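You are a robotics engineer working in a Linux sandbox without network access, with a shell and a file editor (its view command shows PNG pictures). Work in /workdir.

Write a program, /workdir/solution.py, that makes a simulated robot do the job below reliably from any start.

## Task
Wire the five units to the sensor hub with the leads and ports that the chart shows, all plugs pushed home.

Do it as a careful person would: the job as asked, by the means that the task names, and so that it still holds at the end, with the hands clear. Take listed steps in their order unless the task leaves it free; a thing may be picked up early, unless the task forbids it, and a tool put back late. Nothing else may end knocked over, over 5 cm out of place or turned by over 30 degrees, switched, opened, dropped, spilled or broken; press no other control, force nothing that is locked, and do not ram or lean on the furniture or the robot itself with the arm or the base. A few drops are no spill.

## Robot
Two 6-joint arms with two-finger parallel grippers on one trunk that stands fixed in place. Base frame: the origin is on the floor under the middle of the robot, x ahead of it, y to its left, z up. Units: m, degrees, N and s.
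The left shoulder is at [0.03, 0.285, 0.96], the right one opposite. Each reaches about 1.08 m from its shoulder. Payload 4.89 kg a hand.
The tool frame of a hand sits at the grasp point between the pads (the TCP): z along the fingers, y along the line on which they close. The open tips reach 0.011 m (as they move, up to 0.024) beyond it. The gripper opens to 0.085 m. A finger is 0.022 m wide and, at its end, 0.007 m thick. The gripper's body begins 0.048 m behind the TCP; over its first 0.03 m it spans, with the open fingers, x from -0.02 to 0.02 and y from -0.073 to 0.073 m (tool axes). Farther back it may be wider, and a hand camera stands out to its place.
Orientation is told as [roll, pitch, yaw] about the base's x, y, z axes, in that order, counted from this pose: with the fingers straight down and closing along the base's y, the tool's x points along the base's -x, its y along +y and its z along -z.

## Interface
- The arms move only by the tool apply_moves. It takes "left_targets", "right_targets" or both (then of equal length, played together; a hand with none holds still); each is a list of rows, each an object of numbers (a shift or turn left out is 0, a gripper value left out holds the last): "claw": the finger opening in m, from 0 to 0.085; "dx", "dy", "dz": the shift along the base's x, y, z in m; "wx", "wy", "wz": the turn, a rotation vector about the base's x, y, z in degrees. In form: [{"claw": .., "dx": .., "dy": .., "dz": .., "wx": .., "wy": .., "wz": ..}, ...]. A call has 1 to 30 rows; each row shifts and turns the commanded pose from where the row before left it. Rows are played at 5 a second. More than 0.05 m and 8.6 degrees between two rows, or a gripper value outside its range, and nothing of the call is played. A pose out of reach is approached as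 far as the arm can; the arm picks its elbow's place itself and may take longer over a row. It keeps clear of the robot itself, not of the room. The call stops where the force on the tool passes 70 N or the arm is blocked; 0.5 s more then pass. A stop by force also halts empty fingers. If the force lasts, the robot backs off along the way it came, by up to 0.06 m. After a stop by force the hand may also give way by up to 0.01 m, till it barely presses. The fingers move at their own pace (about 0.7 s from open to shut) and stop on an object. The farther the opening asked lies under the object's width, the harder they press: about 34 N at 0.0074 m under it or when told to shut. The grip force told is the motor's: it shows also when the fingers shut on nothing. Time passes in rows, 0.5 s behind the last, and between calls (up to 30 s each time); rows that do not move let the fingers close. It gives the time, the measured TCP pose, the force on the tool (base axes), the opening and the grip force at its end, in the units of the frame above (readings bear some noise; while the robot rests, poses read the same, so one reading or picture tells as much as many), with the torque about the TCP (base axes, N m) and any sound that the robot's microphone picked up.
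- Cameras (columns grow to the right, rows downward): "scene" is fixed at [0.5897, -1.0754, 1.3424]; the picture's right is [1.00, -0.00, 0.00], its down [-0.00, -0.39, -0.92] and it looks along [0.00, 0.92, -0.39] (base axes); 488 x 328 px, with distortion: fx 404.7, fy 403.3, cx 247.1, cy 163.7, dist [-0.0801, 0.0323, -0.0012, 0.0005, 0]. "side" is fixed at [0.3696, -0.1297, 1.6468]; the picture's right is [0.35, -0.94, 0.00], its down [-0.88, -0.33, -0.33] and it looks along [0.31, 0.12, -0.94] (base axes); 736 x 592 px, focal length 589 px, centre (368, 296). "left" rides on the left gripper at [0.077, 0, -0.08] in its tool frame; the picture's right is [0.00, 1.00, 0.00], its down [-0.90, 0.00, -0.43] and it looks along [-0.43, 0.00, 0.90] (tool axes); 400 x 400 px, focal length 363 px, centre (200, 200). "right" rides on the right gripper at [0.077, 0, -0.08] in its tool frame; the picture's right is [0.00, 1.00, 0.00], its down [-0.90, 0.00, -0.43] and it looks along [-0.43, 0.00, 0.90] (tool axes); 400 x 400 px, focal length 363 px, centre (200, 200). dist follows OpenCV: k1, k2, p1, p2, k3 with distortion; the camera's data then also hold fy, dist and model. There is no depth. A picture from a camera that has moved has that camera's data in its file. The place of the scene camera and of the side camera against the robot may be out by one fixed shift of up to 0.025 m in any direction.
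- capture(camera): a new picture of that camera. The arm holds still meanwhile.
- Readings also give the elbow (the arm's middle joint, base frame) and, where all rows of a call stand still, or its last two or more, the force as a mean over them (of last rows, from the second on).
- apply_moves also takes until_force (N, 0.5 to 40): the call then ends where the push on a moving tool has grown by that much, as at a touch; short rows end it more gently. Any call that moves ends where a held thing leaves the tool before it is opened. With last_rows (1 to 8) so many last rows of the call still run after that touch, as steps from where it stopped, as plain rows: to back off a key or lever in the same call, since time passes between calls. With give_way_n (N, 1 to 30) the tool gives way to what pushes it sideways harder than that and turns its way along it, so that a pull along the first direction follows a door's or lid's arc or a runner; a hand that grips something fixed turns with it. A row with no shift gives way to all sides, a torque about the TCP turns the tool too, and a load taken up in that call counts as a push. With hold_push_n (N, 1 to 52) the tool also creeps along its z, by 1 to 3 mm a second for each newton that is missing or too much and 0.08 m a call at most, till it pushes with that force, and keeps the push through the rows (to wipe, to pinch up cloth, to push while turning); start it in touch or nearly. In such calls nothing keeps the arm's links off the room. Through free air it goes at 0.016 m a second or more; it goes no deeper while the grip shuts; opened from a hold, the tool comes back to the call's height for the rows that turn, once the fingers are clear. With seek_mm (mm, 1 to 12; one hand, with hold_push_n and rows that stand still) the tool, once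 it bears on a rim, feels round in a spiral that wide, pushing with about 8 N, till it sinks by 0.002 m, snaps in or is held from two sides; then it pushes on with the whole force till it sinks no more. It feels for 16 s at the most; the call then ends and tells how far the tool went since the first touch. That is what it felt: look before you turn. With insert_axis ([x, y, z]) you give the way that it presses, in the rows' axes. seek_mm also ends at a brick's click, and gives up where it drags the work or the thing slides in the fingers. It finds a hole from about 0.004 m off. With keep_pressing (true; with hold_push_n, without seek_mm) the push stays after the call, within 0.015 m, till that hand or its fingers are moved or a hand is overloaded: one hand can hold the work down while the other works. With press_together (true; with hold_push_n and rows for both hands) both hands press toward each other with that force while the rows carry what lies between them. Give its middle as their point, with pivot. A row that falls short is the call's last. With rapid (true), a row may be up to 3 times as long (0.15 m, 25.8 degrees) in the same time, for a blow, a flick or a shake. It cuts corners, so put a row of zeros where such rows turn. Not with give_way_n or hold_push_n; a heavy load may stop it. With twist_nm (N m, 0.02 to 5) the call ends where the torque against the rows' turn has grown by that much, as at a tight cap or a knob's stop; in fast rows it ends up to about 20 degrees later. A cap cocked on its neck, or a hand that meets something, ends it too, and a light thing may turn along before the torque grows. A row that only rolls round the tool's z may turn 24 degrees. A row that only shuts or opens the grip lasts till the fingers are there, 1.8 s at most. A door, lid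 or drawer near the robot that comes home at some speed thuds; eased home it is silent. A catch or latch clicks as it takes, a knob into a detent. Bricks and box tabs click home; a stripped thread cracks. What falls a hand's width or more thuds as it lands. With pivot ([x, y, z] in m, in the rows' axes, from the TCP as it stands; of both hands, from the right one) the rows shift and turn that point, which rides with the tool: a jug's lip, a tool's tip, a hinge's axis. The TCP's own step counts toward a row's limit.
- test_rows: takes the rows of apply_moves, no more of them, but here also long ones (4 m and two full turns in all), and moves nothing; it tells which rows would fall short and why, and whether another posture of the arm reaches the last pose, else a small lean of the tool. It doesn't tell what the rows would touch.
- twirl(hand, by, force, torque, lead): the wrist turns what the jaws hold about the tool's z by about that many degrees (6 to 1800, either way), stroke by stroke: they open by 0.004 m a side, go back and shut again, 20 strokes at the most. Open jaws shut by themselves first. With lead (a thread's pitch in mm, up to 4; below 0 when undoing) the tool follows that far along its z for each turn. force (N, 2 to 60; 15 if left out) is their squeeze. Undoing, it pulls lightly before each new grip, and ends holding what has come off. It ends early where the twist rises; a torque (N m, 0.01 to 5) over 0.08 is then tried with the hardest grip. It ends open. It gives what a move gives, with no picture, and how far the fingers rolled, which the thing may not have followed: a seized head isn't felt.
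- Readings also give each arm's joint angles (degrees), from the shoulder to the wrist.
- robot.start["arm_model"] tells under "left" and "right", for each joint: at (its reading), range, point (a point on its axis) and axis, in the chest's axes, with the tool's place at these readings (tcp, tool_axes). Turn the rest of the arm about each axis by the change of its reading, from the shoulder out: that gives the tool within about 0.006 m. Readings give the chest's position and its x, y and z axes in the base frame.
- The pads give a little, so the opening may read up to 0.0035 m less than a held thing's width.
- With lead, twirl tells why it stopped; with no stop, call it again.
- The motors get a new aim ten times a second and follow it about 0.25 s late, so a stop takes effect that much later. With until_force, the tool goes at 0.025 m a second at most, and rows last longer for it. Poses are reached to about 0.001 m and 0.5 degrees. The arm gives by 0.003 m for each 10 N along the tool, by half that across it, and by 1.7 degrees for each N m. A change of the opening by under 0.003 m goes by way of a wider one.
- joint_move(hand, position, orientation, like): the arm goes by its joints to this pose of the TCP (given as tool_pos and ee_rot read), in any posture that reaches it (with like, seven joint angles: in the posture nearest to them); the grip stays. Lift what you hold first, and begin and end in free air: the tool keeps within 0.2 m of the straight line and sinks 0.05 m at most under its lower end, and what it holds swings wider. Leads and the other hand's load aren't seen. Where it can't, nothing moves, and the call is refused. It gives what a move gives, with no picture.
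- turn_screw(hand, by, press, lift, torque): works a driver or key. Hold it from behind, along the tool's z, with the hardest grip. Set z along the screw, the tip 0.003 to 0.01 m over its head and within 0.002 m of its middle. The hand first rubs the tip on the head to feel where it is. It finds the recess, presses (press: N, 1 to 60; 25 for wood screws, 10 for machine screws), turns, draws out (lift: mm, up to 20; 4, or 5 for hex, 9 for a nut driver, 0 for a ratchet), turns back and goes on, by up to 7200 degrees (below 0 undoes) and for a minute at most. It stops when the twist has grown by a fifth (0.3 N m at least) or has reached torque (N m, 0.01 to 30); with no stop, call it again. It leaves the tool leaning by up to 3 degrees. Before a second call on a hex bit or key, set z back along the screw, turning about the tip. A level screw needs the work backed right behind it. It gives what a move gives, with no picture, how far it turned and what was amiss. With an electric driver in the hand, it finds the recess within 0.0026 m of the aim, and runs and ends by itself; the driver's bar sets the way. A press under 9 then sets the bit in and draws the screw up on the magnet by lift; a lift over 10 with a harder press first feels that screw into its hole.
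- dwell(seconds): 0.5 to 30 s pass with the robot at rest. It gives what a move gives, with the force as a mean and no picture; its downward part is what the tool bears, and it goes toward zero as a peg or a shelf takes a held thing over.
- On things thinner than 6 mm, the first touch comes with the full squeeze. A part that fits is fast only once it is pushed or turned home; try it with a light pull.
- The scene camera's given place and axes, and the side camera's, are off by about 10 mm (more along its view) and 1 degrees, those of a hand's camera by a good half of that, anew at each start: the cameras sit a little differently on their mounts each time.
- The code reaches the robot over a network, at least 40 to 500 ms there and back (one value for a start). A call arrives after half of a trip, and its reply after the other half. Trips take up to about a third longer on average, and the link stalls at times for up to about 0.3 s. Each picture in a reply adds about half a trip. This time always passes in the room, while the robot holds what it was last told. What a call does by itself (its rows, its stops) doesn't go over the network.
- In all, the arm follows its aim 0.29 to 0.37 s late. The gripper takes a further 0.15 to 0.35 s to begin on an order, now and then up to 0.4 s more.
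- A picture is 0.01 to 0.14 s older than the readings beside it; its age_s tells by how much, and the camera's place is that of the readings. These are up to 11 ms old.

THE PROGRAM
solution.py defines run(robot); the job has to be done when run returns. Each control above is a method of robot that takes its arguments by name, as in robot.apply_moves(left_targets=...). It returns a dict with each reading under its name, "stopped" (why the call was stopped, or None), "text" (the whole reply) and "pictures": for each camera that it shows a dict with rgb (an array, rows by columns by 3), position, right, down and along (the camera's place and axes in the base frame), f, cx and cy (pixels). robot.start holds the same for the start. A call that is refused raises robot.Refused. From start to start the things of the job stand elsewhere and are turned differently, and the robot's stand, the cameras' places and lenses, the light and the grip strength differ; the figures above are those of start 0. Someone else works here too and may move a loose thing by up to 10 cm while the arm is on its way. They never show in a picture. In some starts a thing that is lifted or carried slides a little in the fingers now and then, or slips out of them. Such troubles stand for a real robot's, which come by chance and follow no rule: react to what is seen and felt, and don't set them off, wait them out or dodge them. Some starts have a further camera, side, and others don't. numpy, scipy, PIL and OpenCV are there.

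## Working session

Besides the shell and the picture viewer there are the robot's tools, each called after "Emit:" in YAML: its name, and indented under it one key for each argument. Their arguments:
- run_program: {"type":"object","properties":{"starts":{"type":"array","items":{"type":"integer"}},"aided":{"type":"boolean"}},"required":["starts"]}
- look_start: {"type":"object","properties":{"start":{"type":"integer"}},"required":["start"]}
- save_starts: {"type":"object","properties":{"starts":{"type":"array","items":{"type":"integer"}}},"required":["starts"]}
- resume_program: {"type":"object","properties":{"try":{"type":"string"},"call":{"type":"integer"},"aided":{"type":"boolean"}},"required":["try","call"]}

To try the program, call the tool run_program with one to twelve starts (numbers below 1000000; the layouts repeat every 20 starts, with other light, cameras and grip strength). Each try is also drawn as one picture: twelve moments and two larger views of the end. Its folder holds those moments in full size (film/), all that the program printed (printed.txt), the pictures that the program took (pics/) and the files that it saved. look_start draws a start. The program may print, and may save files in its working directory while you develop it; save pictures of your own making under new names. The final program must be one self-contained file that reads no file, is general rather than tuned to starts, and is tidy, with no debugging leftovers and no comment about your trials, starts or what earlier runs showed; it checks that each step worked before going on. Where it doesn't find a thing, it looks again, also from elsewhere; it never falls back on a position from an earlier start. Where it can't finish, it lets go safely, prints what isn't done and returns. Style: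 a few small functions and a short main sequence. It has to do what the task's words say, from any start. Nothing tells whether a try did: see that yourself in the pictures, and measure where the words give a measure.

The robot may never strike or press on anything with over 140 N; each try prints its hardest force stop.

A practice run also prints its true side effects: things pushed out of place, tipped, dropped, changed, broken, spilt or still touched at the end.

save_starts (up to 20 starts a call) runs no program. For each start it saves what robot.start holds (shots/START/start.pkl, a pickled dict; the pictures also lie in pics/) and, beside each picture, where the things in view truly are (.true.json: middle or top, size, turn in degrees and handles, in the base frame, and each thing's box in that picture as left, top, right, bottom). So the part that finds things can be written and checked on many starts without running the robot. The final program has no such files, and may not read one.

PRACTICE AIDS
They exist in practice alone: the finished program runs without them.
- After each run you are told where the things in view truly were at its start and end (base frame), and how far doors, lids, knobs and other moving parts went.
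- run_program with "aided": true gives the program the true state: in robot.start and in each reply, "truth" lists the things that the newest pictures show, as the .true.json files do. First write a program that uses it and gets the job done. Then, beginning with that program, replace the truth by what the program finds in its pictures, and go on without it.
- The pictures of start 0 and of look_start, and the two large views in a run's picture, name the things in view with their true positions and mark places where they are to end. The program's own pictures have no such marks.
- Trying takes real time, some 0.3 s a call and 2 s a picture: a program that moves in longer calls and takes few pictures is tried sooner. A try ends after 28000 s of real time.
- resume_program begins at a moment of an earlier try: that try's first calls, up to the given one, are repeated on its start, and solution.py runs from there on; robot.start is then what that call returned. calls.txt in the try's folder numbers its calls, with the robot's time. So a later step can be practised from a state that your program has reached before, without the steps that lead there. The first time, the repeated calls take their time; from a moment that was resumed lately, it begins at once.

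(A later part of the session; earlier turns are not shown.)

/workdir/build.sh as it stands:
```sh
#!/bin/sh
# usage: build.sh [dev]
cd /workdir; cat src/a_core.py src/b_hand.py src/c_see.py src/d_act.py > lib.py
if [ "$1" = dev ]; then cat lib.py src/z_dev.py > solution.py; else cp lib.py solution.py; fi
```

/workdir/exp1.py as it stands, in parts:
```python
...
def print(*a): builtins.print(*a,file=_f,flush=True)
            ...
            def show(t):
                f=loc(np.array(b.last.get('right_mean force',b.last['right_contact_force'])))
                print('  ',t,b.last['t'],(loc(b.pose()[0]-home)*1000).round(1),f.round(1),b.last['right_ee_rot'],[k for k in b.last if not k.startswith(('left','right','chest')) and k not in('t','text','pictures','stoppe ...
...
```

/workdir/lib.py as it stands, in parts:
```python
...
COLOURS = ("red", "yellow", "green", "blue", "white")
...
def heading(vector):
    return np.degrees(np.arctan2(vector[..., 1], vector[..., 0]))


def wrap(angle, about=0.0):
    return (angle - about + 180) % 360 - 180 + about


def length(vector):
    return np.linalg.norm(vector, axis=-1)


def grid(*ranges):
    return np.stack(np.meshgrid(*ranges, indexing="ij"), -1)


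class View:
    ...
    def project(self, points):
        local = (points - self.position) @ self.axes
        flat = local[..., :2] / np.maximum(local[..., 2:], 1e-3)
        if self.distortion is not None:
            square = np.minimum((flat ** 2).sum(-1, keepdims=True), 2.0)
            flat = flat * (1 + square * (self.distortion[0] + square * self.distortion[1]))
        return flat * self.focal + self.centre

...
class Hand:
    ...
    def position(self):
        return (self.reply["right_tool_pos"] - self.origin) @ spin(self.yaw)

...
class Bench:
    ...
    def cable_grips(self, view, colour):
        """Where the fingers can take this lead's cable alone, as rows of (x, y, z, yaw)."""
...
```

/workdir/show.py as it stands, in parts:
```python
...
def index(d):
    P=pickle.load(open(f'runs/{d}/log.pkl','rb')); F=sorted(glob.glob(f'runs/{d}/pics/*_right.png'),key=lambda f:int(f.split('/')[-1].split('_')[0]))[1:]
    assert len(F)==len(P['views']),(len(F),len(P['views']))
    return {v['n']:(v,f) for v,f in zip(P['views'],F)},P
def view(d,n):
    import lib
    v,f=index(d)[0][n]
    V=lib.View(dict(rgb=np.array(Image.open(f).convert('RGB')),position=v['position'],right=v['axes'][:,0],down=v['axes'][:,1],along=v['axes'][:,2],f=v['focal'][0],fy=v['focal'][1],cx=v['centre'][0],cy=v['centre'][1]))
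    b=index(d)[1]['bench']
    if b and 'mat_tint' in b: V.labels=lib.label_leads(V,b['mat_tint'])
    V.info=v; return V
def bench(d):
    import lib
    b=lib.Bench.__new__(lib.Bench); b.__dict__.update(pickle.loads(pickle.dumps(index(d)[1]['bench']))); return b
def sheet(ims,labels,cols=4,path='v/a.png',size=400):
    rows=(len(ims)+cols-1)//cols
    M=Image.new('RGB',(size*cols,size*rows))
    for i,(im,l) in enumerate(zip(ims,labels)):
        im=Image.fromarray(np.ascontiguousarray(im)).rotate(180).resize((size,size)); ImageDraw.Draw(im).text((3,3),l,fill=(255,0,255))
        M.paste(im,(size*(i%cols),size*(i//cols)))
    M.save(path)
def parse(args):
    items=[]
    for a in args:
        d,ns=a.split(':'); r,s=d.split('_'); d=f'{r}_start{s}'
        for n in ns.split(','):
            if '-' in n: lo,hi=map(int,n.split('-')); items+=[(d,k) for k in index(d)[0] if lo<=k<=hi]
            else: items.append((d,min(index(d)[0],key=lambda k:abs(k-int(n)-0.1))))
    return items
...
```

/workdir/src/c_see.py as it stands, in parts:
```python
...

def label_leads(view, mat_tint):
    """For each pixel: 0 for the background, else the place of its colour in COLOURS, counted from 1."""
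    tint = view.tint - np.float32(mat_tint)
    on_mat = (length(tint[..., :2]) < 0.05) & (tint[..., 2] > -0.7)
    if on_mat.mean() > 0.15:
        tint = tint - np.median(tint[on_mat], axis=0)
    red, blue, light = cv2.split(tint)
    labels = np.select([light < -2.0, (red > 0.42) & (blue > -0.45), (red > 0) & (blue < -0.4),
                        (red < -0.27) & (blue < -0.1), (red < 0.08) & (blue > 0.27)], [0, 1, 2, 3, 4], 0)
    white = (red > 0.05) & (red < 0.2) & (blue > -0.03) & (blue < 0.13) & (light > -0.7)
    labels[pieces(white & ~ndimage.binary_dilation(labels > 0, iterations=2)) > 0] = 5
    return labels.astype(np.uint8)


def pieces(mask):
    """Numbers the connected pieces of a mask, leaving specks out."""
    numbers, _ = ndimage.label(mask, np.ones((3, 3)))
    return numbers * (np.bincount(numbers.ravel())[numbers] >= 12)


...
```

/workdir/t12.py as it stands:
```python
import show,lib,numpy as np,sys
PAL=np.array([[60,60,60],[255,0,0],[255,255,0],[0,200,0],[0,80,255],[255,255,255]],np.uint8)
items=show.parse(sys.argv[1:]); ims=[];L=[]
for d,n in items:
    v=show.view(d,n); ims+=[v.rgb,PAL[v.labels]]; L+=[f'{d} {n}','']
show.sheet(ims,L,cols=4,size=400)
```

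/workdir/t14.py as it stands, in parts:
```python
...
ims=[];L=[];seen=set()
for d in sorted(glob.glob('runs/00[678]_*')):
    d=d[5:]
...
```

View /workdir/v/a.png

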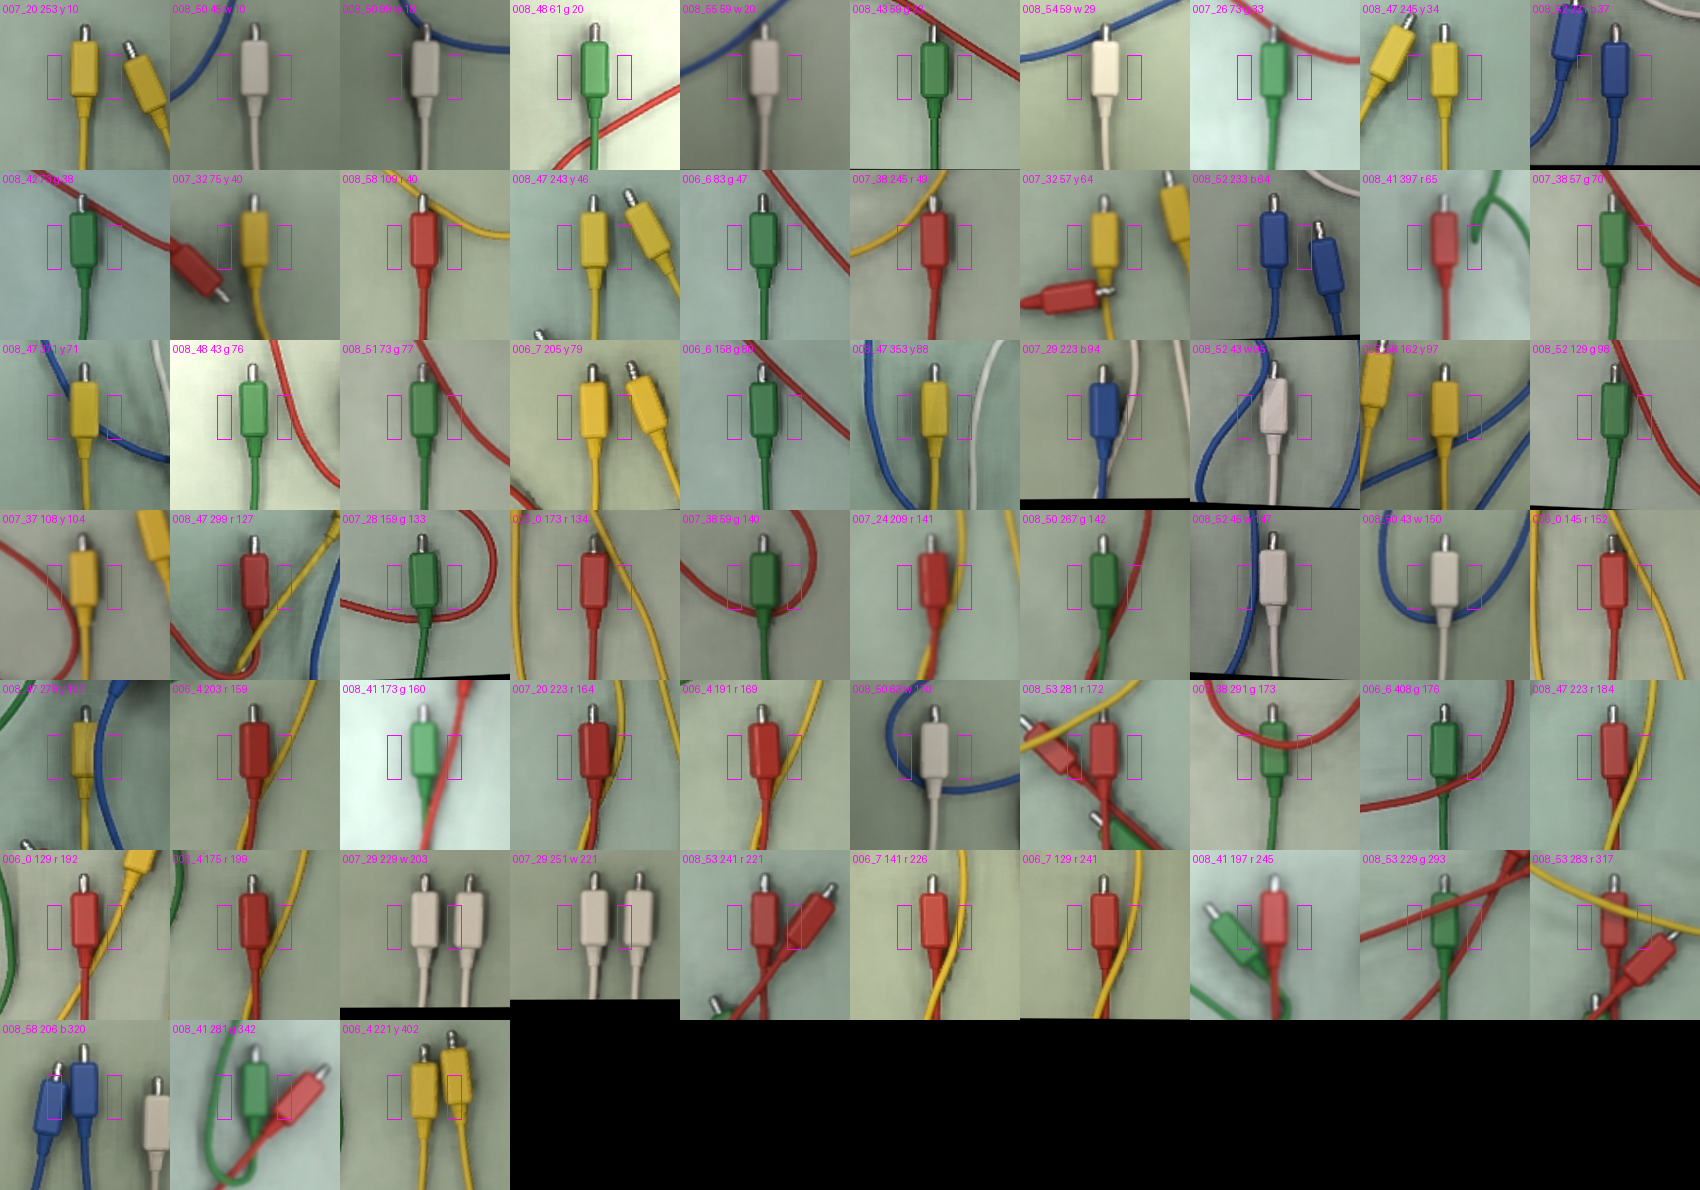

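```bash
cd /workdir && python3 summ.py 008_start41 008_start47 | cut -c1-900; grep -B14 -A3 "HEARD" runs/008_start41/log.txt runs/008_start47/log.txt | cut -d- -f2- | cut -c1-200; python3 show.py 008_41:33,171,195,279,285,287,307,395,397 008_47:297,303,305,317,331,351
```

```text
008_start41 | YELLOW: P@41 t C7@55 h s1 C2@71 h | BLUE: P@91 t C8@105 h s1 C4@121 h | GREEN: P@141 t C0@155 h s1 C3@171 clut160 F1 s1 | RED: P@181 t C1@195 clut245 F1 C5@197 h s1 C1@213 clut258 F1 s1 | WHITE: P@219 t C9@233 h s1 C6@249 h | INSPECT@263 ok | GREEN: s1 C3@279 clut342 F1 s1 P@283 t HEARD pop, thud c296 s1 C3@297 h | INSPECT@311 -1.4/0.85 -0.2/0.86 2.0/0.15 ok | GREEN: s1 C0@327 F1 s1 P@337 s1 C0@339 F1 s1 P@349 t s1 C0@363 h | RED: s1 C1@379 F1 s1 P@381 t s1 C1@395 clut65 F1 s1 P@399 t s1 C1@413 h | INSPECT@427 ok END 874.1 n=10
008_start47 | GREEN: P@41 t C0@55 h s1 C3@71 h | BLUE: P@91 t C4@105 h s1 C8@121 h | WHITE: SHORTc140[-0.2, 23.7, 0.1] P@141 t C9@155 h s1 C6@171 h | RED: P@191 t C1@205 h s1 C5@221 clut184 F1 s1 | YELLOW: P@227 t C2@241 clut46 F1 C7@243 clut34 F1 P@247 t C7@261 h s1 C2@277 clut157 F1 s1 | INSPECT@281 ok | RED: s1 C5@297 clut127 F1 s1 P@301 t HEARD thud c314 s1 C5@315 h | YELLOW: s1 C2@333 F1 s1 P@337 t s1 C2@351 clut88 F1 s1 P@355 t s1 C2@369 clut71 F1 s1 P@373 t s1 C2@387 h | INSPECT@401 ok END 829.0 n=10
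    within_tether B V283 green [-0.2062, 0.1289, 0.003] [-0.2231, 0.1182, 0.003] = [-0.2046, 0.1282, 0.003]
    [562s c285] take_cable B green [-0.2062, 0.1289, 0.003, 84.3375] -95.66
      mv c286 to [-0.2062, 0.1289, 0.0735] err [-0.1  0.1 -0.4] att [-95.6   0.1  -0.1] F [0.6 0.8 0.6] op 0.0201  
      still_there V287 green [-0.2062, 0.1289, 0.003, 84.3375] -95.66 = True
      mv c288 to [-0.2062, 0.1289, 0.0295] err [0.4 0.2 0.3] att [-95.6   0.1  -0.1] F [ 0.4 -0.5 -0.2] op 0.0201  
      mv c289 to [-0.2062, 0.1289, 0.0215] err [ 0.3 -0.2  2.5] att [-95.6   0.1  -0.1] F [-0.4 -0.8  0. ] op 0.0201  stopped in row 7 (right hand): the force on the tool changed by as much as was ask
      mv c290 to [-0.2059, 0.1287, 0.0245] err [ 0.   0.  -0.5] att [-95.6   0.1  -0.1] F [-0.2  0.6  0.6] op 0.0201  
      grip c291 0.0 -> 0.0028 30.9 F [0.2 0.6 0.2]  
    = True
    mv c292 to [-0.2059, 0.1287, 0.036] err [-0.1 -0.1  0.5] att [-95.6   0.1  -0.1] F [-0.6 -0.6  0.4] op 0.0028  
    mv c293 to [-0.2046, 0.1282, 0.0365] err [-0.3  0.5  0. ] att [-18.4   0.3   0.3] F [ 2.8  0.4 -0.3] op 0.0028  stopped in row 14 (right hand): the force on the tool changed by as much as was aske
    grip c294 0.023 -> 0.0225 0.1 F [-0.4 -0.   0.1]  
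    mv c295 to [-0.2049, 0.1288, 0.1065] err [0.3 0.  0.2] att [-18.6   0.4   0.3] F [ 1.5  1.3 -0.9] op 0.0225  
  = None
runs/008_start41/log.txt:  HEARD pop, thud c296
  lying V297 ([-0.2309, 0.174, 0.007, 154.6667, 0.0] 0.6793)
  lying V297 ([-0.1322, 0.1156, 0.007, 320.6667, 0.0] 0.7222)
  search B green = (V297 [[-0.1322, 0.1156, 0.007, 320.6667, 0.0]])
-
    within_tether B V301 red [-0.1757, -0.0208, 0.003] [-0.158, -0.0058, 0.003] = [-0.158, -0.0058, 0.003]
    [609s c303] take_cable B red [-0.1757, -0.0208, 0.003, 100.704] -79.3
      mv c304 to [-0.1757, -0.0208, 0.0735] err [-0.3 -1.   0.5] att [-79.    0.2   0.1] F [ 0.6 -0.1  0.1] op 0.0205  
      still_there V305 red [-0.1757, -0.0208, 0.003, 100.704] -79.3 = True
      mv c306 to [-0.1757, -0.0208, 0.0295] err [0.2 0.9 1.7] att [-79.    0.1   0. ] F [0.5 0.1 0.2] op 0.0205  
      mv c307 to [-0.1757, -0.0208, 0.0215] err [ 0.2 -0.3  2.4] att [-79.    0.1   0. ] F [-0.7 -0.8  1.2] op 0.0205  stopped in row 7 (right hand): the force on the tool changed by as much as was as
      mv c308 to [-0.1755, -0.0212, 0.0244] err [ 0.1  1.1 -0.6] att [-79.    0.1   0. ] F [-0.3  0.3 -0.2] op 0.0205  
      grip c309 0.0 -> 0.0021 29.7 F [-0.2  0.4  0. ]  
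    = True
    mv c310 to [-0.1753, -0.02, 0.0358] err [-0.1 -0.7  0.8] att [-79.    0.1   0.1] F [ 0.8 -0.6 -1.2] op 0.0021  
    mv c311 to [-0.158, -0.0058, 0.0366] err [0.2 1.5 0.1] att [40.4 -0.1 -0.1] F [-0.2  0.9 -0.3] op 0.0021  
    grip c312 0.023 -> 0.0236 0.1 F [ 0.1 -0.5  0. ]  
    mv c313 to [-0.1579, -0.0044, 0.1066] err [ 0.8  0.5 -0.6] att [40.4 -0.1 -0.1] F [0.8 0.3 0. ] op 0.0236  
  = None
runs/008_start47/log.txt:  HEARD thud c314
  lying V315 ([-0.1313, 0.0278, 0.007, 46.3333, 0.0] 0.8895)
  search B red = (V315 [[-0.1313, 0.0278, 0.007, 46.3333, 0.0]])
  [636s c315] connect B red [-0.1313, 0.0278, 0.007, 46.3333, 0.0] 5
```

View /workdir/v/a.png

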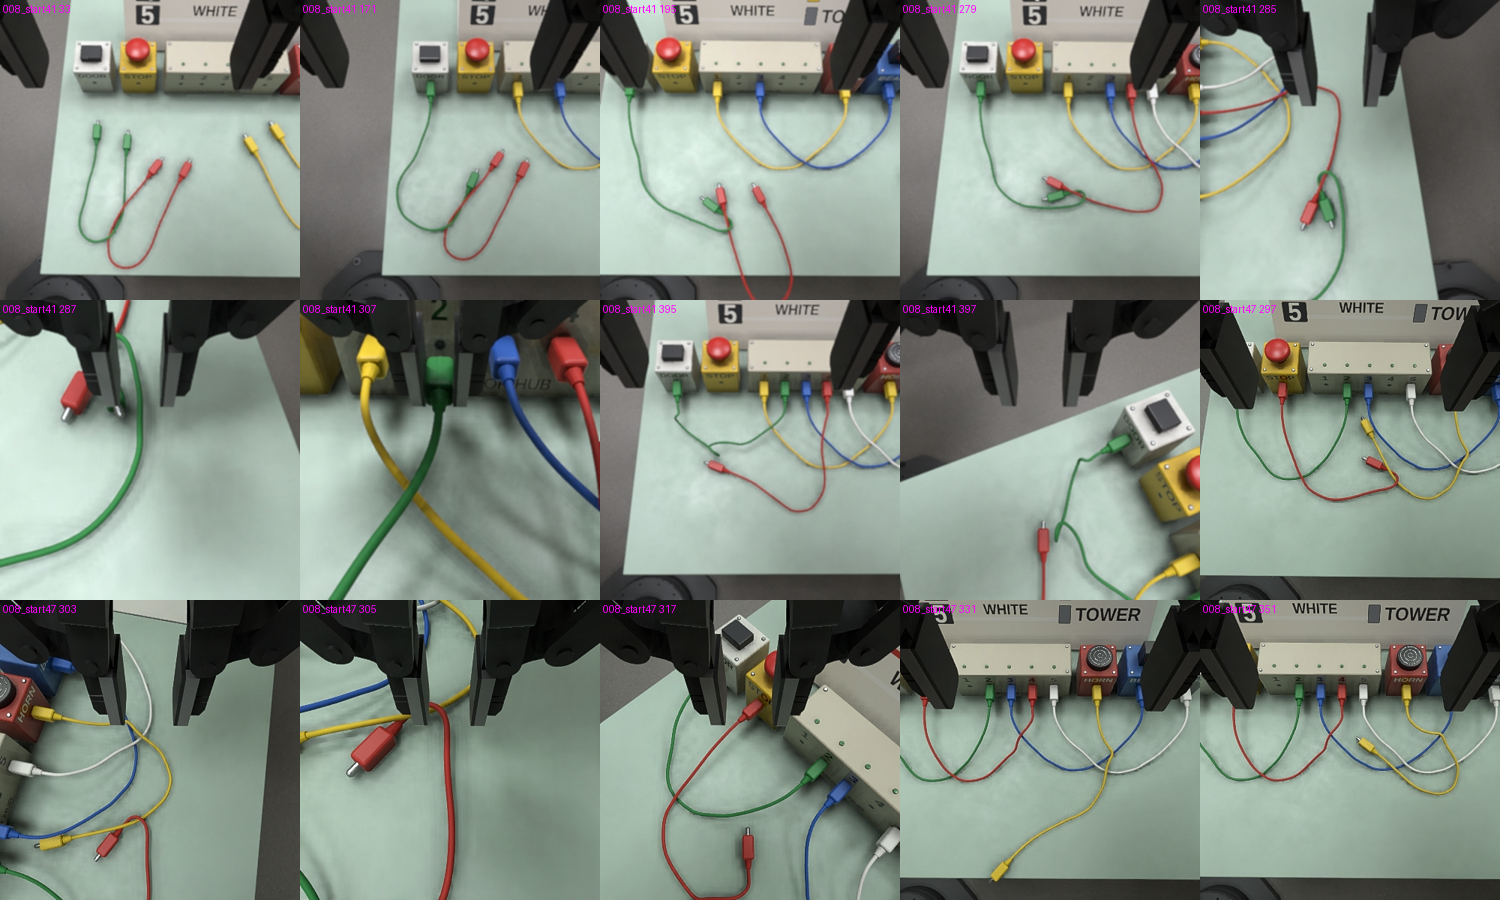

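```bash
cd /workdir
cat > t15.py <<'E'
import show,lib,numpy as np,sys,cv2
from lib import *
ims=[];L=[]
for a in sys.argv[1:]:
    spec,c=a.split('/'); (d,n),=show.parse([spec]); v=show.view(d,n); b=show.bench(d)
    g=b.cable_grips(v,c); im=cv2.resize(v.rgb,(800,800),interpolation=cv2.INTER_CUBIC)
    for q in g: cv2.circle(im,tuple(int(x) for x in v.project(q[:3])*2),2,(0,255,255),-1)
    ims.append(im); L.append(f'{d} {n} {len(g)}')
show.sheet(ims,L,cols=3,size=560)
E
python3 t15.py 008_55:253/red 008_55:255/red 008_55:67/green 008_55:69/green 008_53:570/red 008_53:572/red; sed -n '/c67\] drag/,/c71\]/p' runs/008_start55/log.txt | cut -c1-200
```

```text
  [136s c67] drag B V67 green [[-0.0767, 0.2347, 0.007, 334.6667, 0.0], [-0.0993, 0.1862, 0.007, 337.0, 0.0]] [-0.16, 0.2104, 0.007] 34.17
  = None
  lying V69 ([-0.0993, 0.1862, 0.007, 334.6667, 0.0] 0.6683)
  lying V69 ([-0.0757, 0.2344, 0.007, 334.6667, 0.0] 0.6017)
  search B green = (V69 [[-0.0993, 0.1862, 0.007, 334.6667, 0.0], [-0.0757, 0.2344, 0.007, 334.6667, 0.0]])
  open_place B V69 green [[-0.0993, 0.1862, 0.007, 334.6667, 0.0], [-0.0757, 0.2344, 0.007, 334.6667, 0.0]] = ([-0.16, 0.2103, 0.007] 35.33)
  [139s c69] drag B V69 green [[-0.0993, 0.1862, 0.007, 334.6667, 0.0], [-0.0757, 0.2344, 0.007, 334.6667, 0.0]] [-0.16, 0.2103, 0.007] 35.33
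  = None
  lying V71 ([-0.0991, 0.1855, 0.007, 334.6667, 0.0] 0.6145)
  lying V71 ([-0.0766, 0.2349, 0.007, 334.6667, 0.0] 0.5873)
  search B green = (V71 [[-0.0991, 0.1855, 0.007, 334.6667, 0.0], [-0.0766, 0.2349, 0.007, 334.6667, 0.0]])
  [142s c71] connect B green [-0.0766, 0.2349, 0.007, 334.6667, 0.0] 0
```

View /workdir/v/a.png

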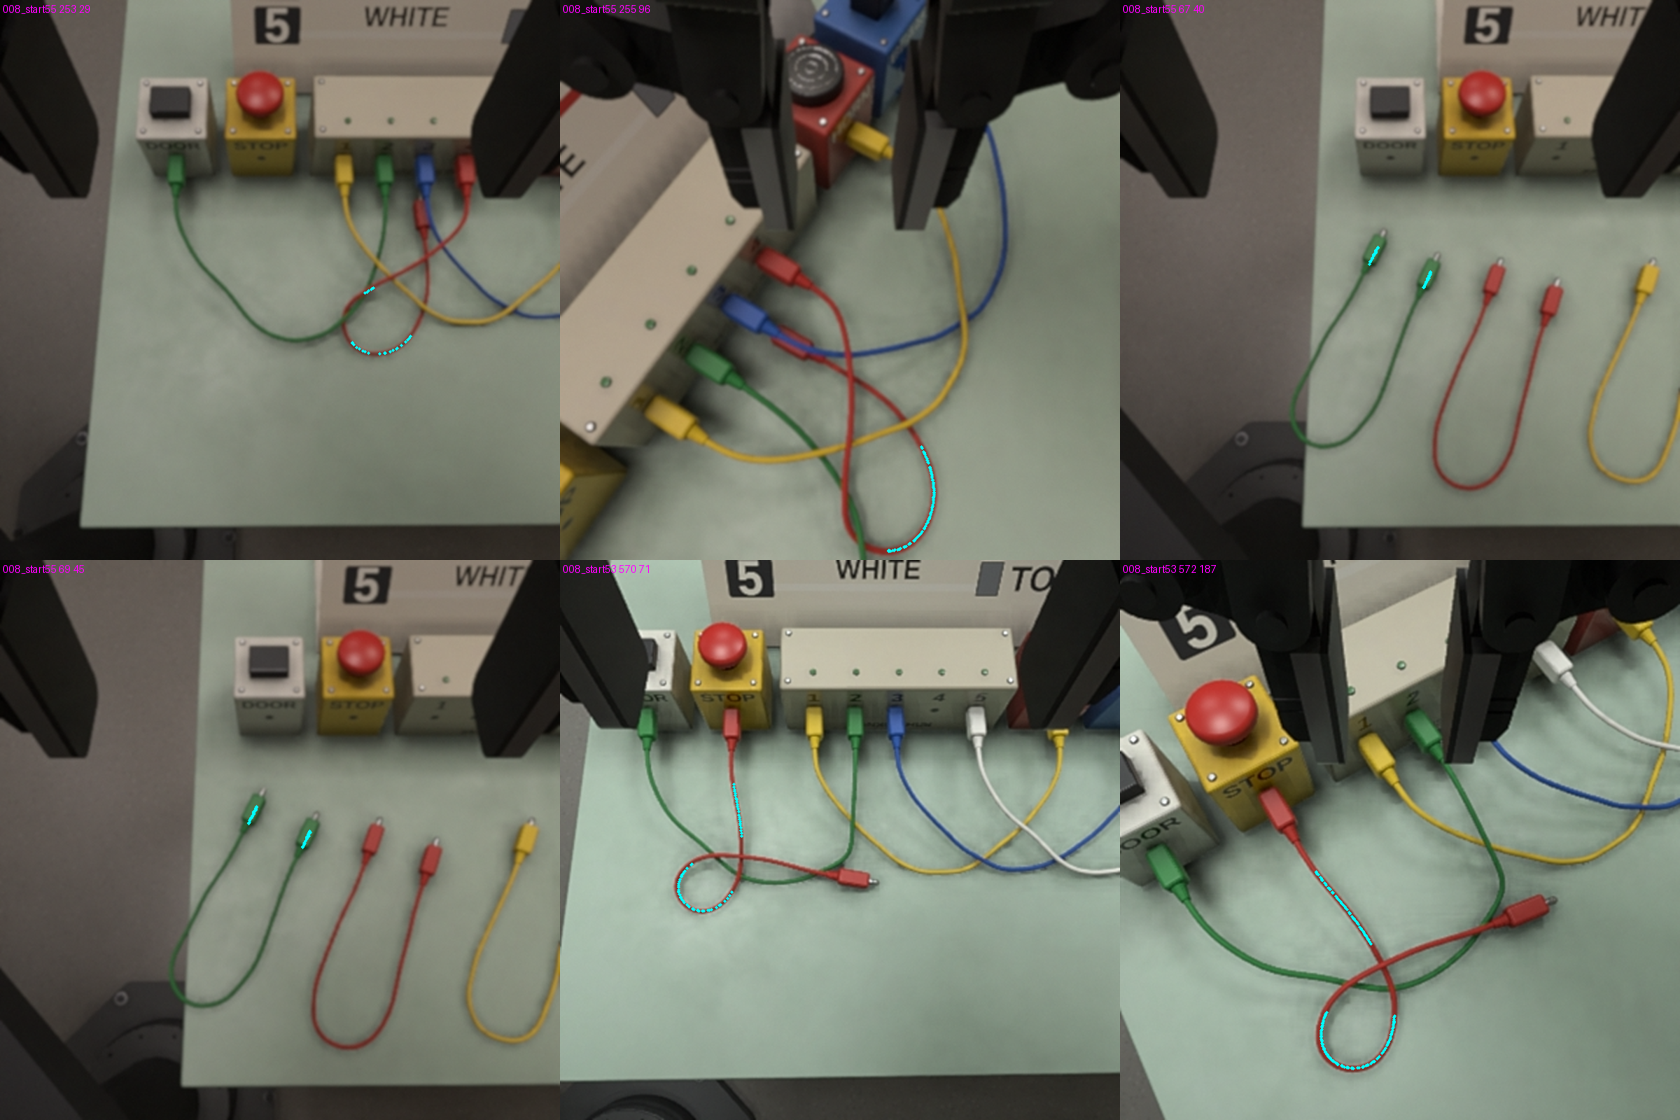

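```bash
cd /workdir && cat > t16.py <<'E'
import show,lib,numpy as np,sys,glob,cv2
from scipy import ndimage
from lib import *
np.set_printoptions(precision=2,suppress=True,linewidth=200)
for d in sorted(glob.glob('runs/00[678]_*')):
    d=d[5:]
    try: I,P=show.index(d); b=show.bench(d); b.mat_tint
    except Exception as e: continue
    out=[]
    vs=[show.view(d,33),show.view(d,35)]
    T=[];M=[]
    for v in vs:
        t=v.tint-np.float32(b.mat_tint); on=(length(t[...,:2])<.05)&(t[...,2]>-.7); t=t-np.median(t[on],0)
        mat=np.zeros((400,400),np.uint8); c=grid([b.corners[0,0]+.01,-.03],[b.corners[0,1]+.01,b.corners[1,1]-.01],[0]).reshape(-1,3)
        cv2.fillConvexPoly(mat,cv2.convexHull(v.project(c).astype(np.int32)),1); T.append(t); M.append(mat>0)
    t=np.concatenate(T); m=np.concatenate(M); lab=np.concatenate([v.labels for v in vs])
    s=length(t[...,:2]); ang=heading(t[...,:2])
    ridge=m&(s>0.1)&((s==ndimage.maximum_filter1d(s,7,0))|(s==ndimage.maximum_filter1d(s,7,1)))&(s>0.6*ndimage.maximum_filter(s,7))
    for name,lo,hi in(('r',-25,20),('y',-95,-50),('g',-175,-120),('b',100,150)):
        k=ridge&(ang>lo)&(ang<hi)&(s>0.14); out.append(f'{name} {np.percentile(s[k],[25,50,95])} {np.median(ang[k]):.0f}')
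    far=m&~ndimage.binary_dilation((s>0.2)|(lab==5),iterations=5)
    print(d[:3],d[9:],*out,'mat',np.percentile(s[far],[99,99.9]))
E
python3 t16.py
```

```text
006 0 r [0.79 0.83 1.09] -3 y [0.65 0.71 1.31] -73 g [0.53 0.55 0.78] -140 b [0.58 0.59 0.77] 115 mat [0.03 0.03]
006 4 r [0.81 0.85 1.12] -3 y [0.66 0.72 1.31] -73 g [0.5  0.53 0.77] -140 b [0.53 0.55 0.74] 114 mat [0.03 0.04]
006 6 r [0.81 0.84 1.16] -1 y [0.66 0.69 1.26] -73 g [0.54 0.57 0.81] -143 b [0.58 0.6  0.78] 116 mat [0.03 0.04]
006 7 r [0.81 0.86 1.11] -4 y [0.68 0.73 1.37] -74 g [0.54 0.56 0.82] -139 b [0.56 0.57 0.75] 115 mat [0.03 0.03]
007 20 r [0.83 0.89 1.11] -2 y [0.69 0.75 1.32] -74 g [0.57 0.59 0.83] -142 b [0.6  0.62 0.8 ] 118 mat [0.03 0.03]
007 24 r [0.57 0.67 1.06] -2 y [0.52 0.58 1.05] -69 g [0.3  0.34 0.71] -141 b [0.39 0.41 0.7 ] 108 mat [0.03 0.04]
007 25 r [0.91 0.94 1.23] -4 y [0.77 0.82 1.34] -76 g [0.63 0.65 0.85] -140 b [0.6  0.62 0.81] 118 mat [0.03 0.03]
007 26 r [0.57 0.64 1.05] -1 y [0.51 0.54 1.06] -69 g [0.34 0.37 0.72] -142 b [0.44 0.49 0.74] 110 mat [0.02 0.03]
007 28 r [0.82 0.84 1.16] -2 y [0.71 0.76 1.33] -74 g [0.62 0.65 0.87] -142 b [0.61 0.64 0.77] 118 mat [0.03 0.04]
007 29 r [0.77 0.81 1.1 ] -3 y [0.65 0.68 1.24] -72 g [0.5  0.53 0.77] -140 b [0.52 0.55 0.77] 112 mat [0.03 0.04]
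007 32 r [0.66 0.71 1.12] -2 y [0.54 0.58 1.07] -70 g [0.41 0.44 0.74] -140 b [0.48 0.52 0.72] 111 mat [0.03 0.03]
007 37 r [0.64 0.7  1.07] -2 y [0.56 0.61 1.18] -70 g [0.37 0.4  0.71] -139 b [0.44 0.47 0.74] 109 mat [0.03 0.03]
007 38 r [0.71 0.79 1.05] -3 y [0.66 0.71 1.24] -73 g [0.54 0.56 0.8 ] -140 b [0.53 0.56 0.75] 113 mat [0.03 0.04]
008 41 r [0.53 0.57 1.  ] -0 y [0.45 0.49 1.05] -68 g [0.29 0.36 0.68] -141 b [0.37 0.4  0.68] 108 mat [0.02 0.03]
008 42 r [0.75 0.78 1.09] -1 y [0.67 0.7  1.23] -73 g [0.5  0.53 0.8 ] -143 b [0.55 0.57 0.76] 116 mat [0.03 0.04]
008 43 r [0.87 0.91 1.21] -3 y [0.72 0.78 1.4 ] -74 g [0.62 0.66 0.85] -141 b [0.59 0.61 0.79] 117 mat [0.03 0.04]
008 47 r [0.81 0.85 1.1 ] -2 y [0.66 0.7  1.29] -73 g [0.53 0.55 0.81] -143 b [0.58 0.59 0.77] 117 mat [0.03 0.03]
008 48 r [0.76 0.78 1.08] -2 y [0.67 0.71 1.31] -79 g [0.57 0.6  0.82] -141 b [0.57 0.6  0.75] 115 mat [0.1  0.12]
008 50 r [0.73 0.81 1.11] -2 y [0.59 0.63 1.28] -71 g [0.46 0.5  0.76] -141 b [0.5  0.51 0.73] 112 mat [0.03 0.03]
008 51 r [0.72 0.77 1.14] -2 y [0.62 0.65 1.14] -72 g [0.47 0.51 0.77] -140 b [0.51 0.54 0.74] 112 mat [0.02 0.03]
008 52 r [0.84 0.87 1.19] -1 y [0.67 0.71 1.27] -73 g [0.56 0.59 0.81] -141 b [0.58 0.62 0.76] 116 mat [0.03 0.03]
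008 53 r [0.72 0.8  1.11] -2 y [0.59 0.62 1.19] -71 g [0.46 0.5  0.74] -141 b [0.52 0.54 0.71] 114 mat [0.03 0.04]
008 54 r [0.73 0.78 1.07] -4 y [0.62 0.65 1.24] -73 g [0.48 0.5  0.73] -139 b [0.5  0.53 0.74] 114 mat [0.02 0.03]
008 55 r [0.52 0.57 1.  ] -1 y [0.49 0.53 1.09] -68 g [0.28 0.32 0.73] -140 b [0.38 0.41 0.72] 107 mat [0.03 0.04]
008 58 r [0.75 0.81 1.13] -3 y [0.67 0.71 1.31] -73 g [0.55 0.58 0.88] -140 b [0.55 0.56 0.76] 115 mat [0.03 0.04]
```

```bash
cd /workdir && cp -r src src_008 && python3 - <<'E'
p='src/c_see.py'; s=open(p).read()
a=s.index('def label_leads'); b=s.index('def pieces')
s=s[:a]+'''LEAD_HUES = ((-2, 0.3), (-72, 0.28), (-141, 0.17), (113, 0.22))     # against the mat, with the faintest tint of each


def label_leads(view, mat_tint):
    """For each pixel: 0 for the background, else the place of its colour in COLOURS, counted from 1."""
    tint = view.tint - np.float32(mat_tint)
    on_mat = (length(tint[..., :2]) < 0.05) & (tint[..., 2] > -0.7)
    if on_mat.mean() > 0.15:
        tint = tint - np.median(tint[on_mat], axis=0)
    red, blue, light = cv2.split(tint)
    labels = np.zeros(light.shape, np.uint8)
    for number, (hue, faintest) in enumerate(LEAD_HUES, 1):
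        strength = np.hypot(red, blue) * (np.abs(wrap(heading(tint) - hue)) < 34) * (light > -2)
        labels[pieces(strength > np.maximum(0.42 * ndimage.maximum_filter(strength, 7), faintest)) > 0] = number
    pale = (red > 0.045) & (red < 0.2) & (blue > -0.03) & (blue < 0.13) & (light > -0.7)
    darkest = view.rgb.min(-1)
    around = cv2.medianBlur(darkest, 2 * int(0.025 * view.focal[0] / view.position[2]) + 1)
    overexposed = (view.rgb.max(-1) > 240) & (darkest > 1.07 * around)
    labels[pieces((pale | overexposed) & ~ndimage.binary_dilation(labels > 0, iterations=2)) > 0] = 5
    return labels


'''+s[b:]
open(p,'w').write(s)
E
./build.sh dev; python3 t12.py 008_48:35,41,125,127 008_55:33,35,59,255
```

```text
(no output)
```

View /workdir/v/a.png

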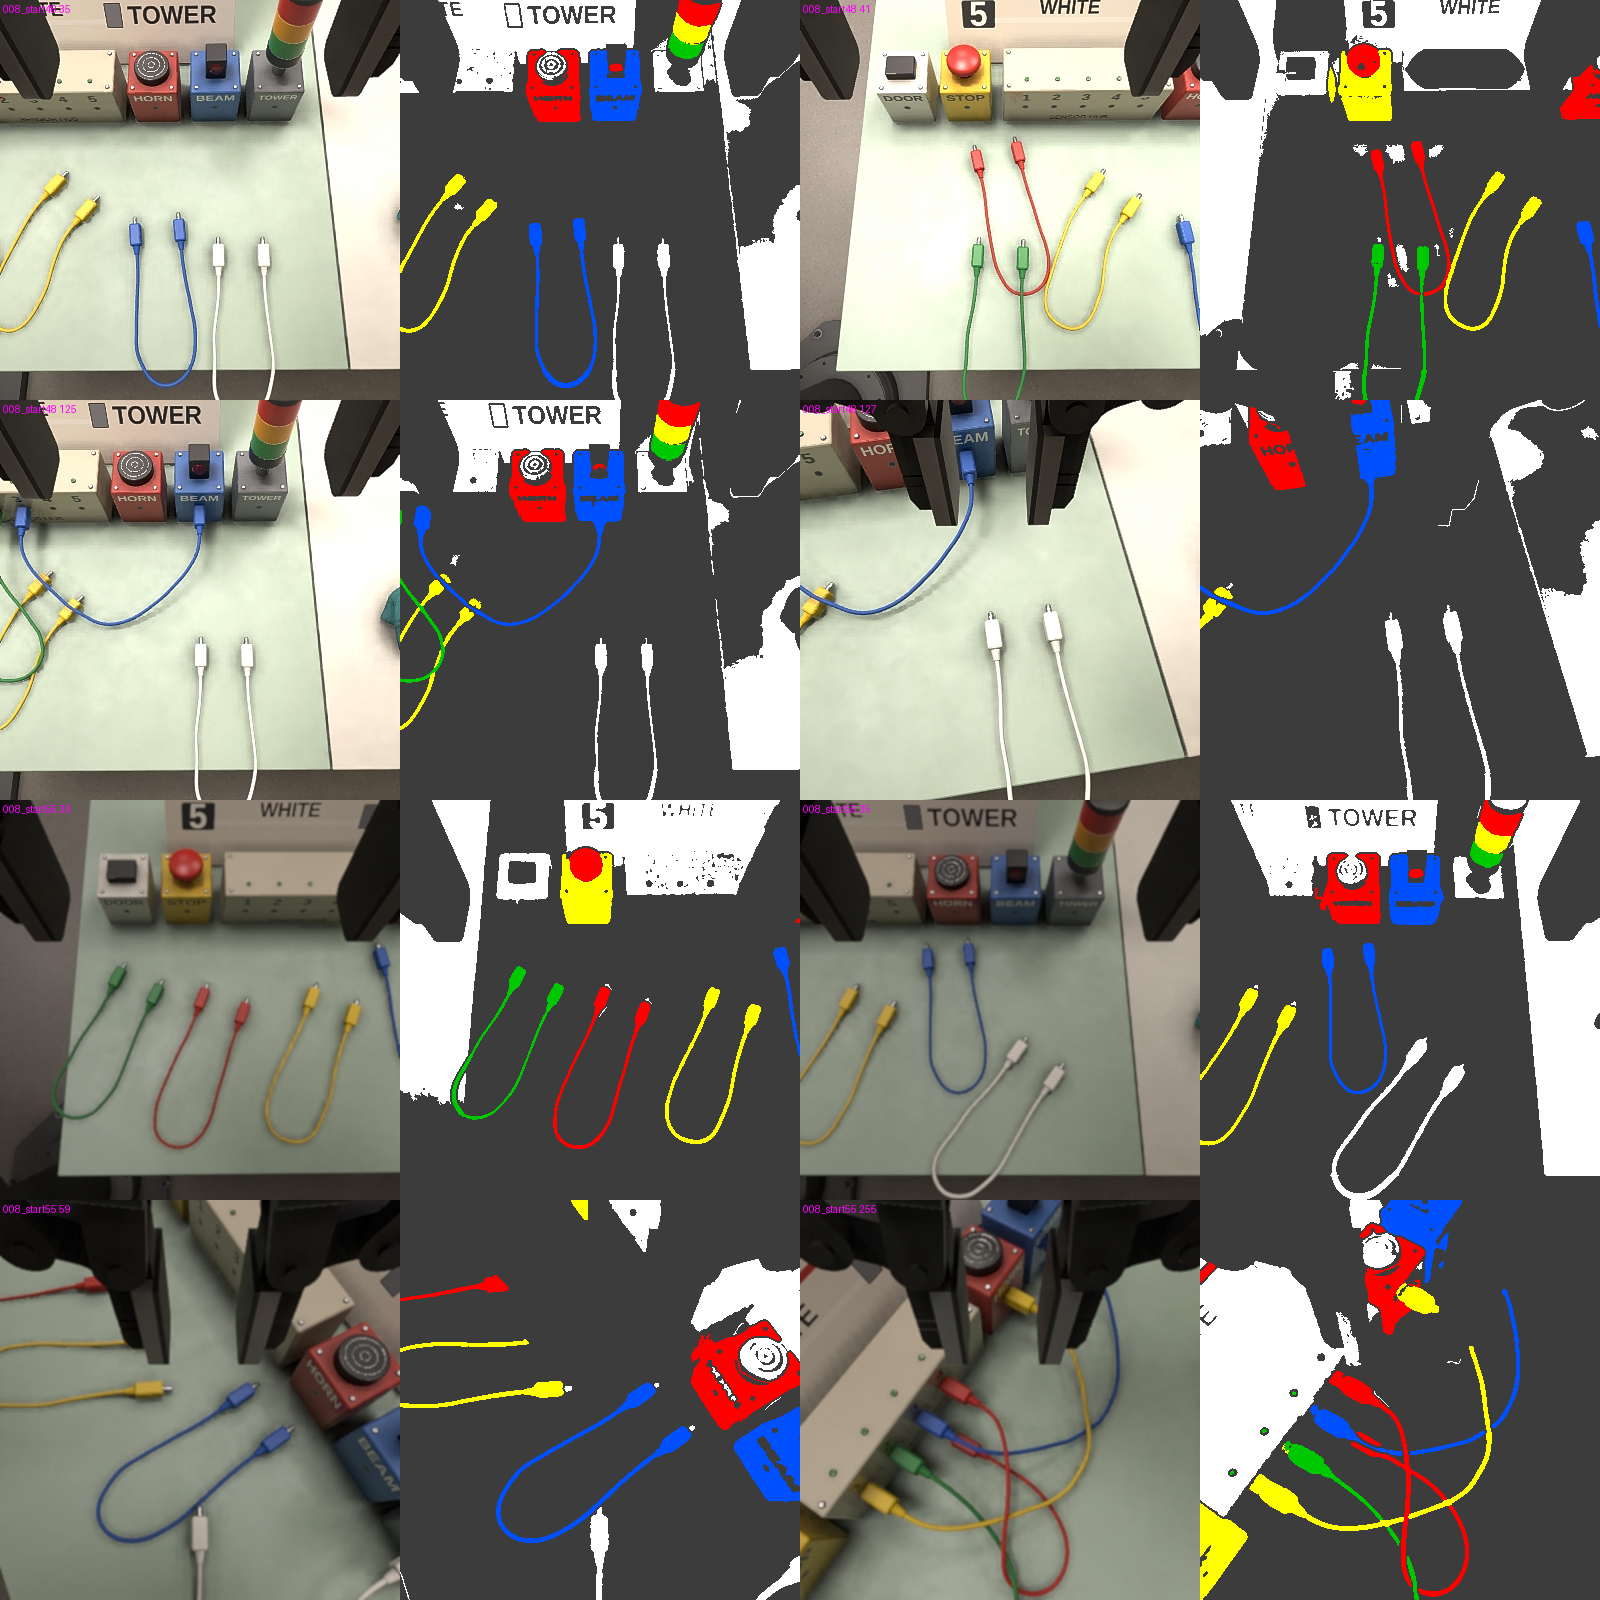

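```bash
cd /workdir && sed -i 's/overexposed = (view.rgb.max(-1) > 240) \& (darkest > 1.07 \* around)/overexposed = (view.rgb.max(-1) > 240) \& (blue > 0.045) \& (darkest > 1.07 * around)/' src/c_see.py && ./build.sh dev && ls shots | tr '\n' ' '; ls runs/008_start48/pics | head -5
```

```text
0 1 10 11 12 13 14 15 16 17 18 19 2 3 4 5 6 7 8 9 000_left.json
000_left.png
000_right.json
000_right.png
000_scene.json
```

Emit:
save_starts:
  starts: [5000,5001,5002,5003,5004,5005,5006,5007,5008,5009,5010,5011,5012,5013,5014,5015,5016,5017,5018,5019]

```text
shots/5000: start.pkl, pics/000_scene.true.json, pics/000_right.true.json, pics/000_left.true.json, pics/000_side.true.json
shots/5001: start.pkl, pics/000_scene.true.json, pics/000_right.true.json, pics/000_left.true.json, pics/000_side.true.json
shots/5002: start.pkl, pics/000_scene.true.json, pics/000_right.true.json, pics/000_left.true.json, pics/000_side.true.json
shots/5003: start.pkl, pics/000_scene.true.json, pics/000_right.true.json, pics/000_left.true.json, pics/000_side.true.json
shots/5004: start.pkl, pics/000_scene.true.json, pics/000_right.true.json, pics/000_left.true.json, pics/000_side.true.json
shots/5005: start.pkl, pics/000_scene.true.json, pics/000_right.true.json, pics/000_left.true.json, pics/000_side.true.json
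shots/5006: start.pkl, pics/000_scene.true.json, pics/000_right.true.json, pics/000_left.true.json, pics/000_side.true.json
shots/5007: start.pkl, pics/000_scene.true.json, pics/000_right.true.json, pics/000_left.true.json, pics/000_side.true.json
shots/5008: start.pkl, pics/000_scene.true.json, pics/000_right.true.json, pics/000_left.true.json, pics/000_side.true.json
shots/5009: start.pkl, pics/000_scene.true.json, pics/000_right.true.json, pics/000_left.true.json, pics/000_side.true.json
shots/5010: start.pkl, pics/000_scene.true.json, pics/000_right.true.json, pics/000_left.true.json, pics/000_side.true.json
shots/5011: start.pkl, pics/000_scene.true.json, pics/000_right.true.json, pics/000_left.true.json, pics/000_side.true.json
shots/5012: start.pkl, pics/000_scene.true.json, pics/000_right.true.json, pics/000_left.true.json, pics/000_side.true.json
shots/5013: start.pkl, pics/000_scene.true.json, pics/000_right.true.json, pics/000_left.true.json, pics/000_side.true.json
shots/5014: start.pkl, pics/000_scene.true.json, pics/000_right.true.json, pics/000_left.true.json, pics/000_side.true.json
shots/5015: start.pkl, pics/000_scene.true.json, pics/000_right.true.json, pics/000_left.true.json, pics/000_side.true.json
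shots/5016: start.pkl, pics/000_scene.true.json, pics/000_right.true.json, pics/000_left.true.json, pics/000_side.true.json
shots/5017: start.pkl, pics/000_scene.true.json, pics/000_right.true.json, pics/000_left.true.json, pics/000_side.true.json
shots/5018: start.pkl, pics/000_scene.true.json, pics/000_right.true.json, pics/000_left.true.json, pics/000_side.true.json
shots/5019: start.pkl, pics/000_scene.true.json, pics/000_right.true.json, pics/000_left.true.json, pics/000_side.true.json
```

```bash
cd /workdir && cat > t17.py <<'E'
import glob,numpy as np,show
from PIL import Image
R=[]
for f in glob.glob('shots/*/pics/000_right.png')+glob.glob('shots/*/pics/000_left.png')+glob.glob('runs/00[678]*/pics/000_right.png'):
    im=np.array(Image.open(f).convert('RGB')); x=im.reshape(-1,3).astype(float)
    m=(x[:,1]>x[:,0]+2)&(x[:,1]>x[:,2]+5)&(x[:,1]<x[:,0]*1.25)&(x[:,1]>90)
    R.append((np.percentile(x[m,1],70) if m.sum()>3000 else 0,f,im))
R.sort(key=lambda r:-r[0]); print(len(R),[(int(r[0]),r[1].split('/')[1]+r[1].split('_')[-1][0]) for r in R[:25]]); print(np.percentile([r[0] for r in R],[5,25,50,75,90]))
show.sheet([r[2] for r in R[:10]],[r[1] for r in R[:10]],cols=5,size=280)
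E
python3 t17.py
```

```text
108 [(252, '008_start48r'), (237, '17r'), (214, '008_start41r'), (202, '5009r'), (202, '008_start54r'), (201, '5002l'), (199, '8r'), (197, '18r'), (195, '7r'), (195, '006_start7r'), (194, '11r'), (189, '008_start47r'), (187, '007_start26r'), (185, '5017r'), (183, '008_start53r'), (182, '19r'), (182, '007_start33r'), (179, '17l'), (178, '7l'), (175, '5011l'), (174, '15r'), (173, '3r'), (173, '3l'), (172, '5006r'), (171, '007_start20r')]
[123.7  146.75 159.   168.25 190.5 ]
```

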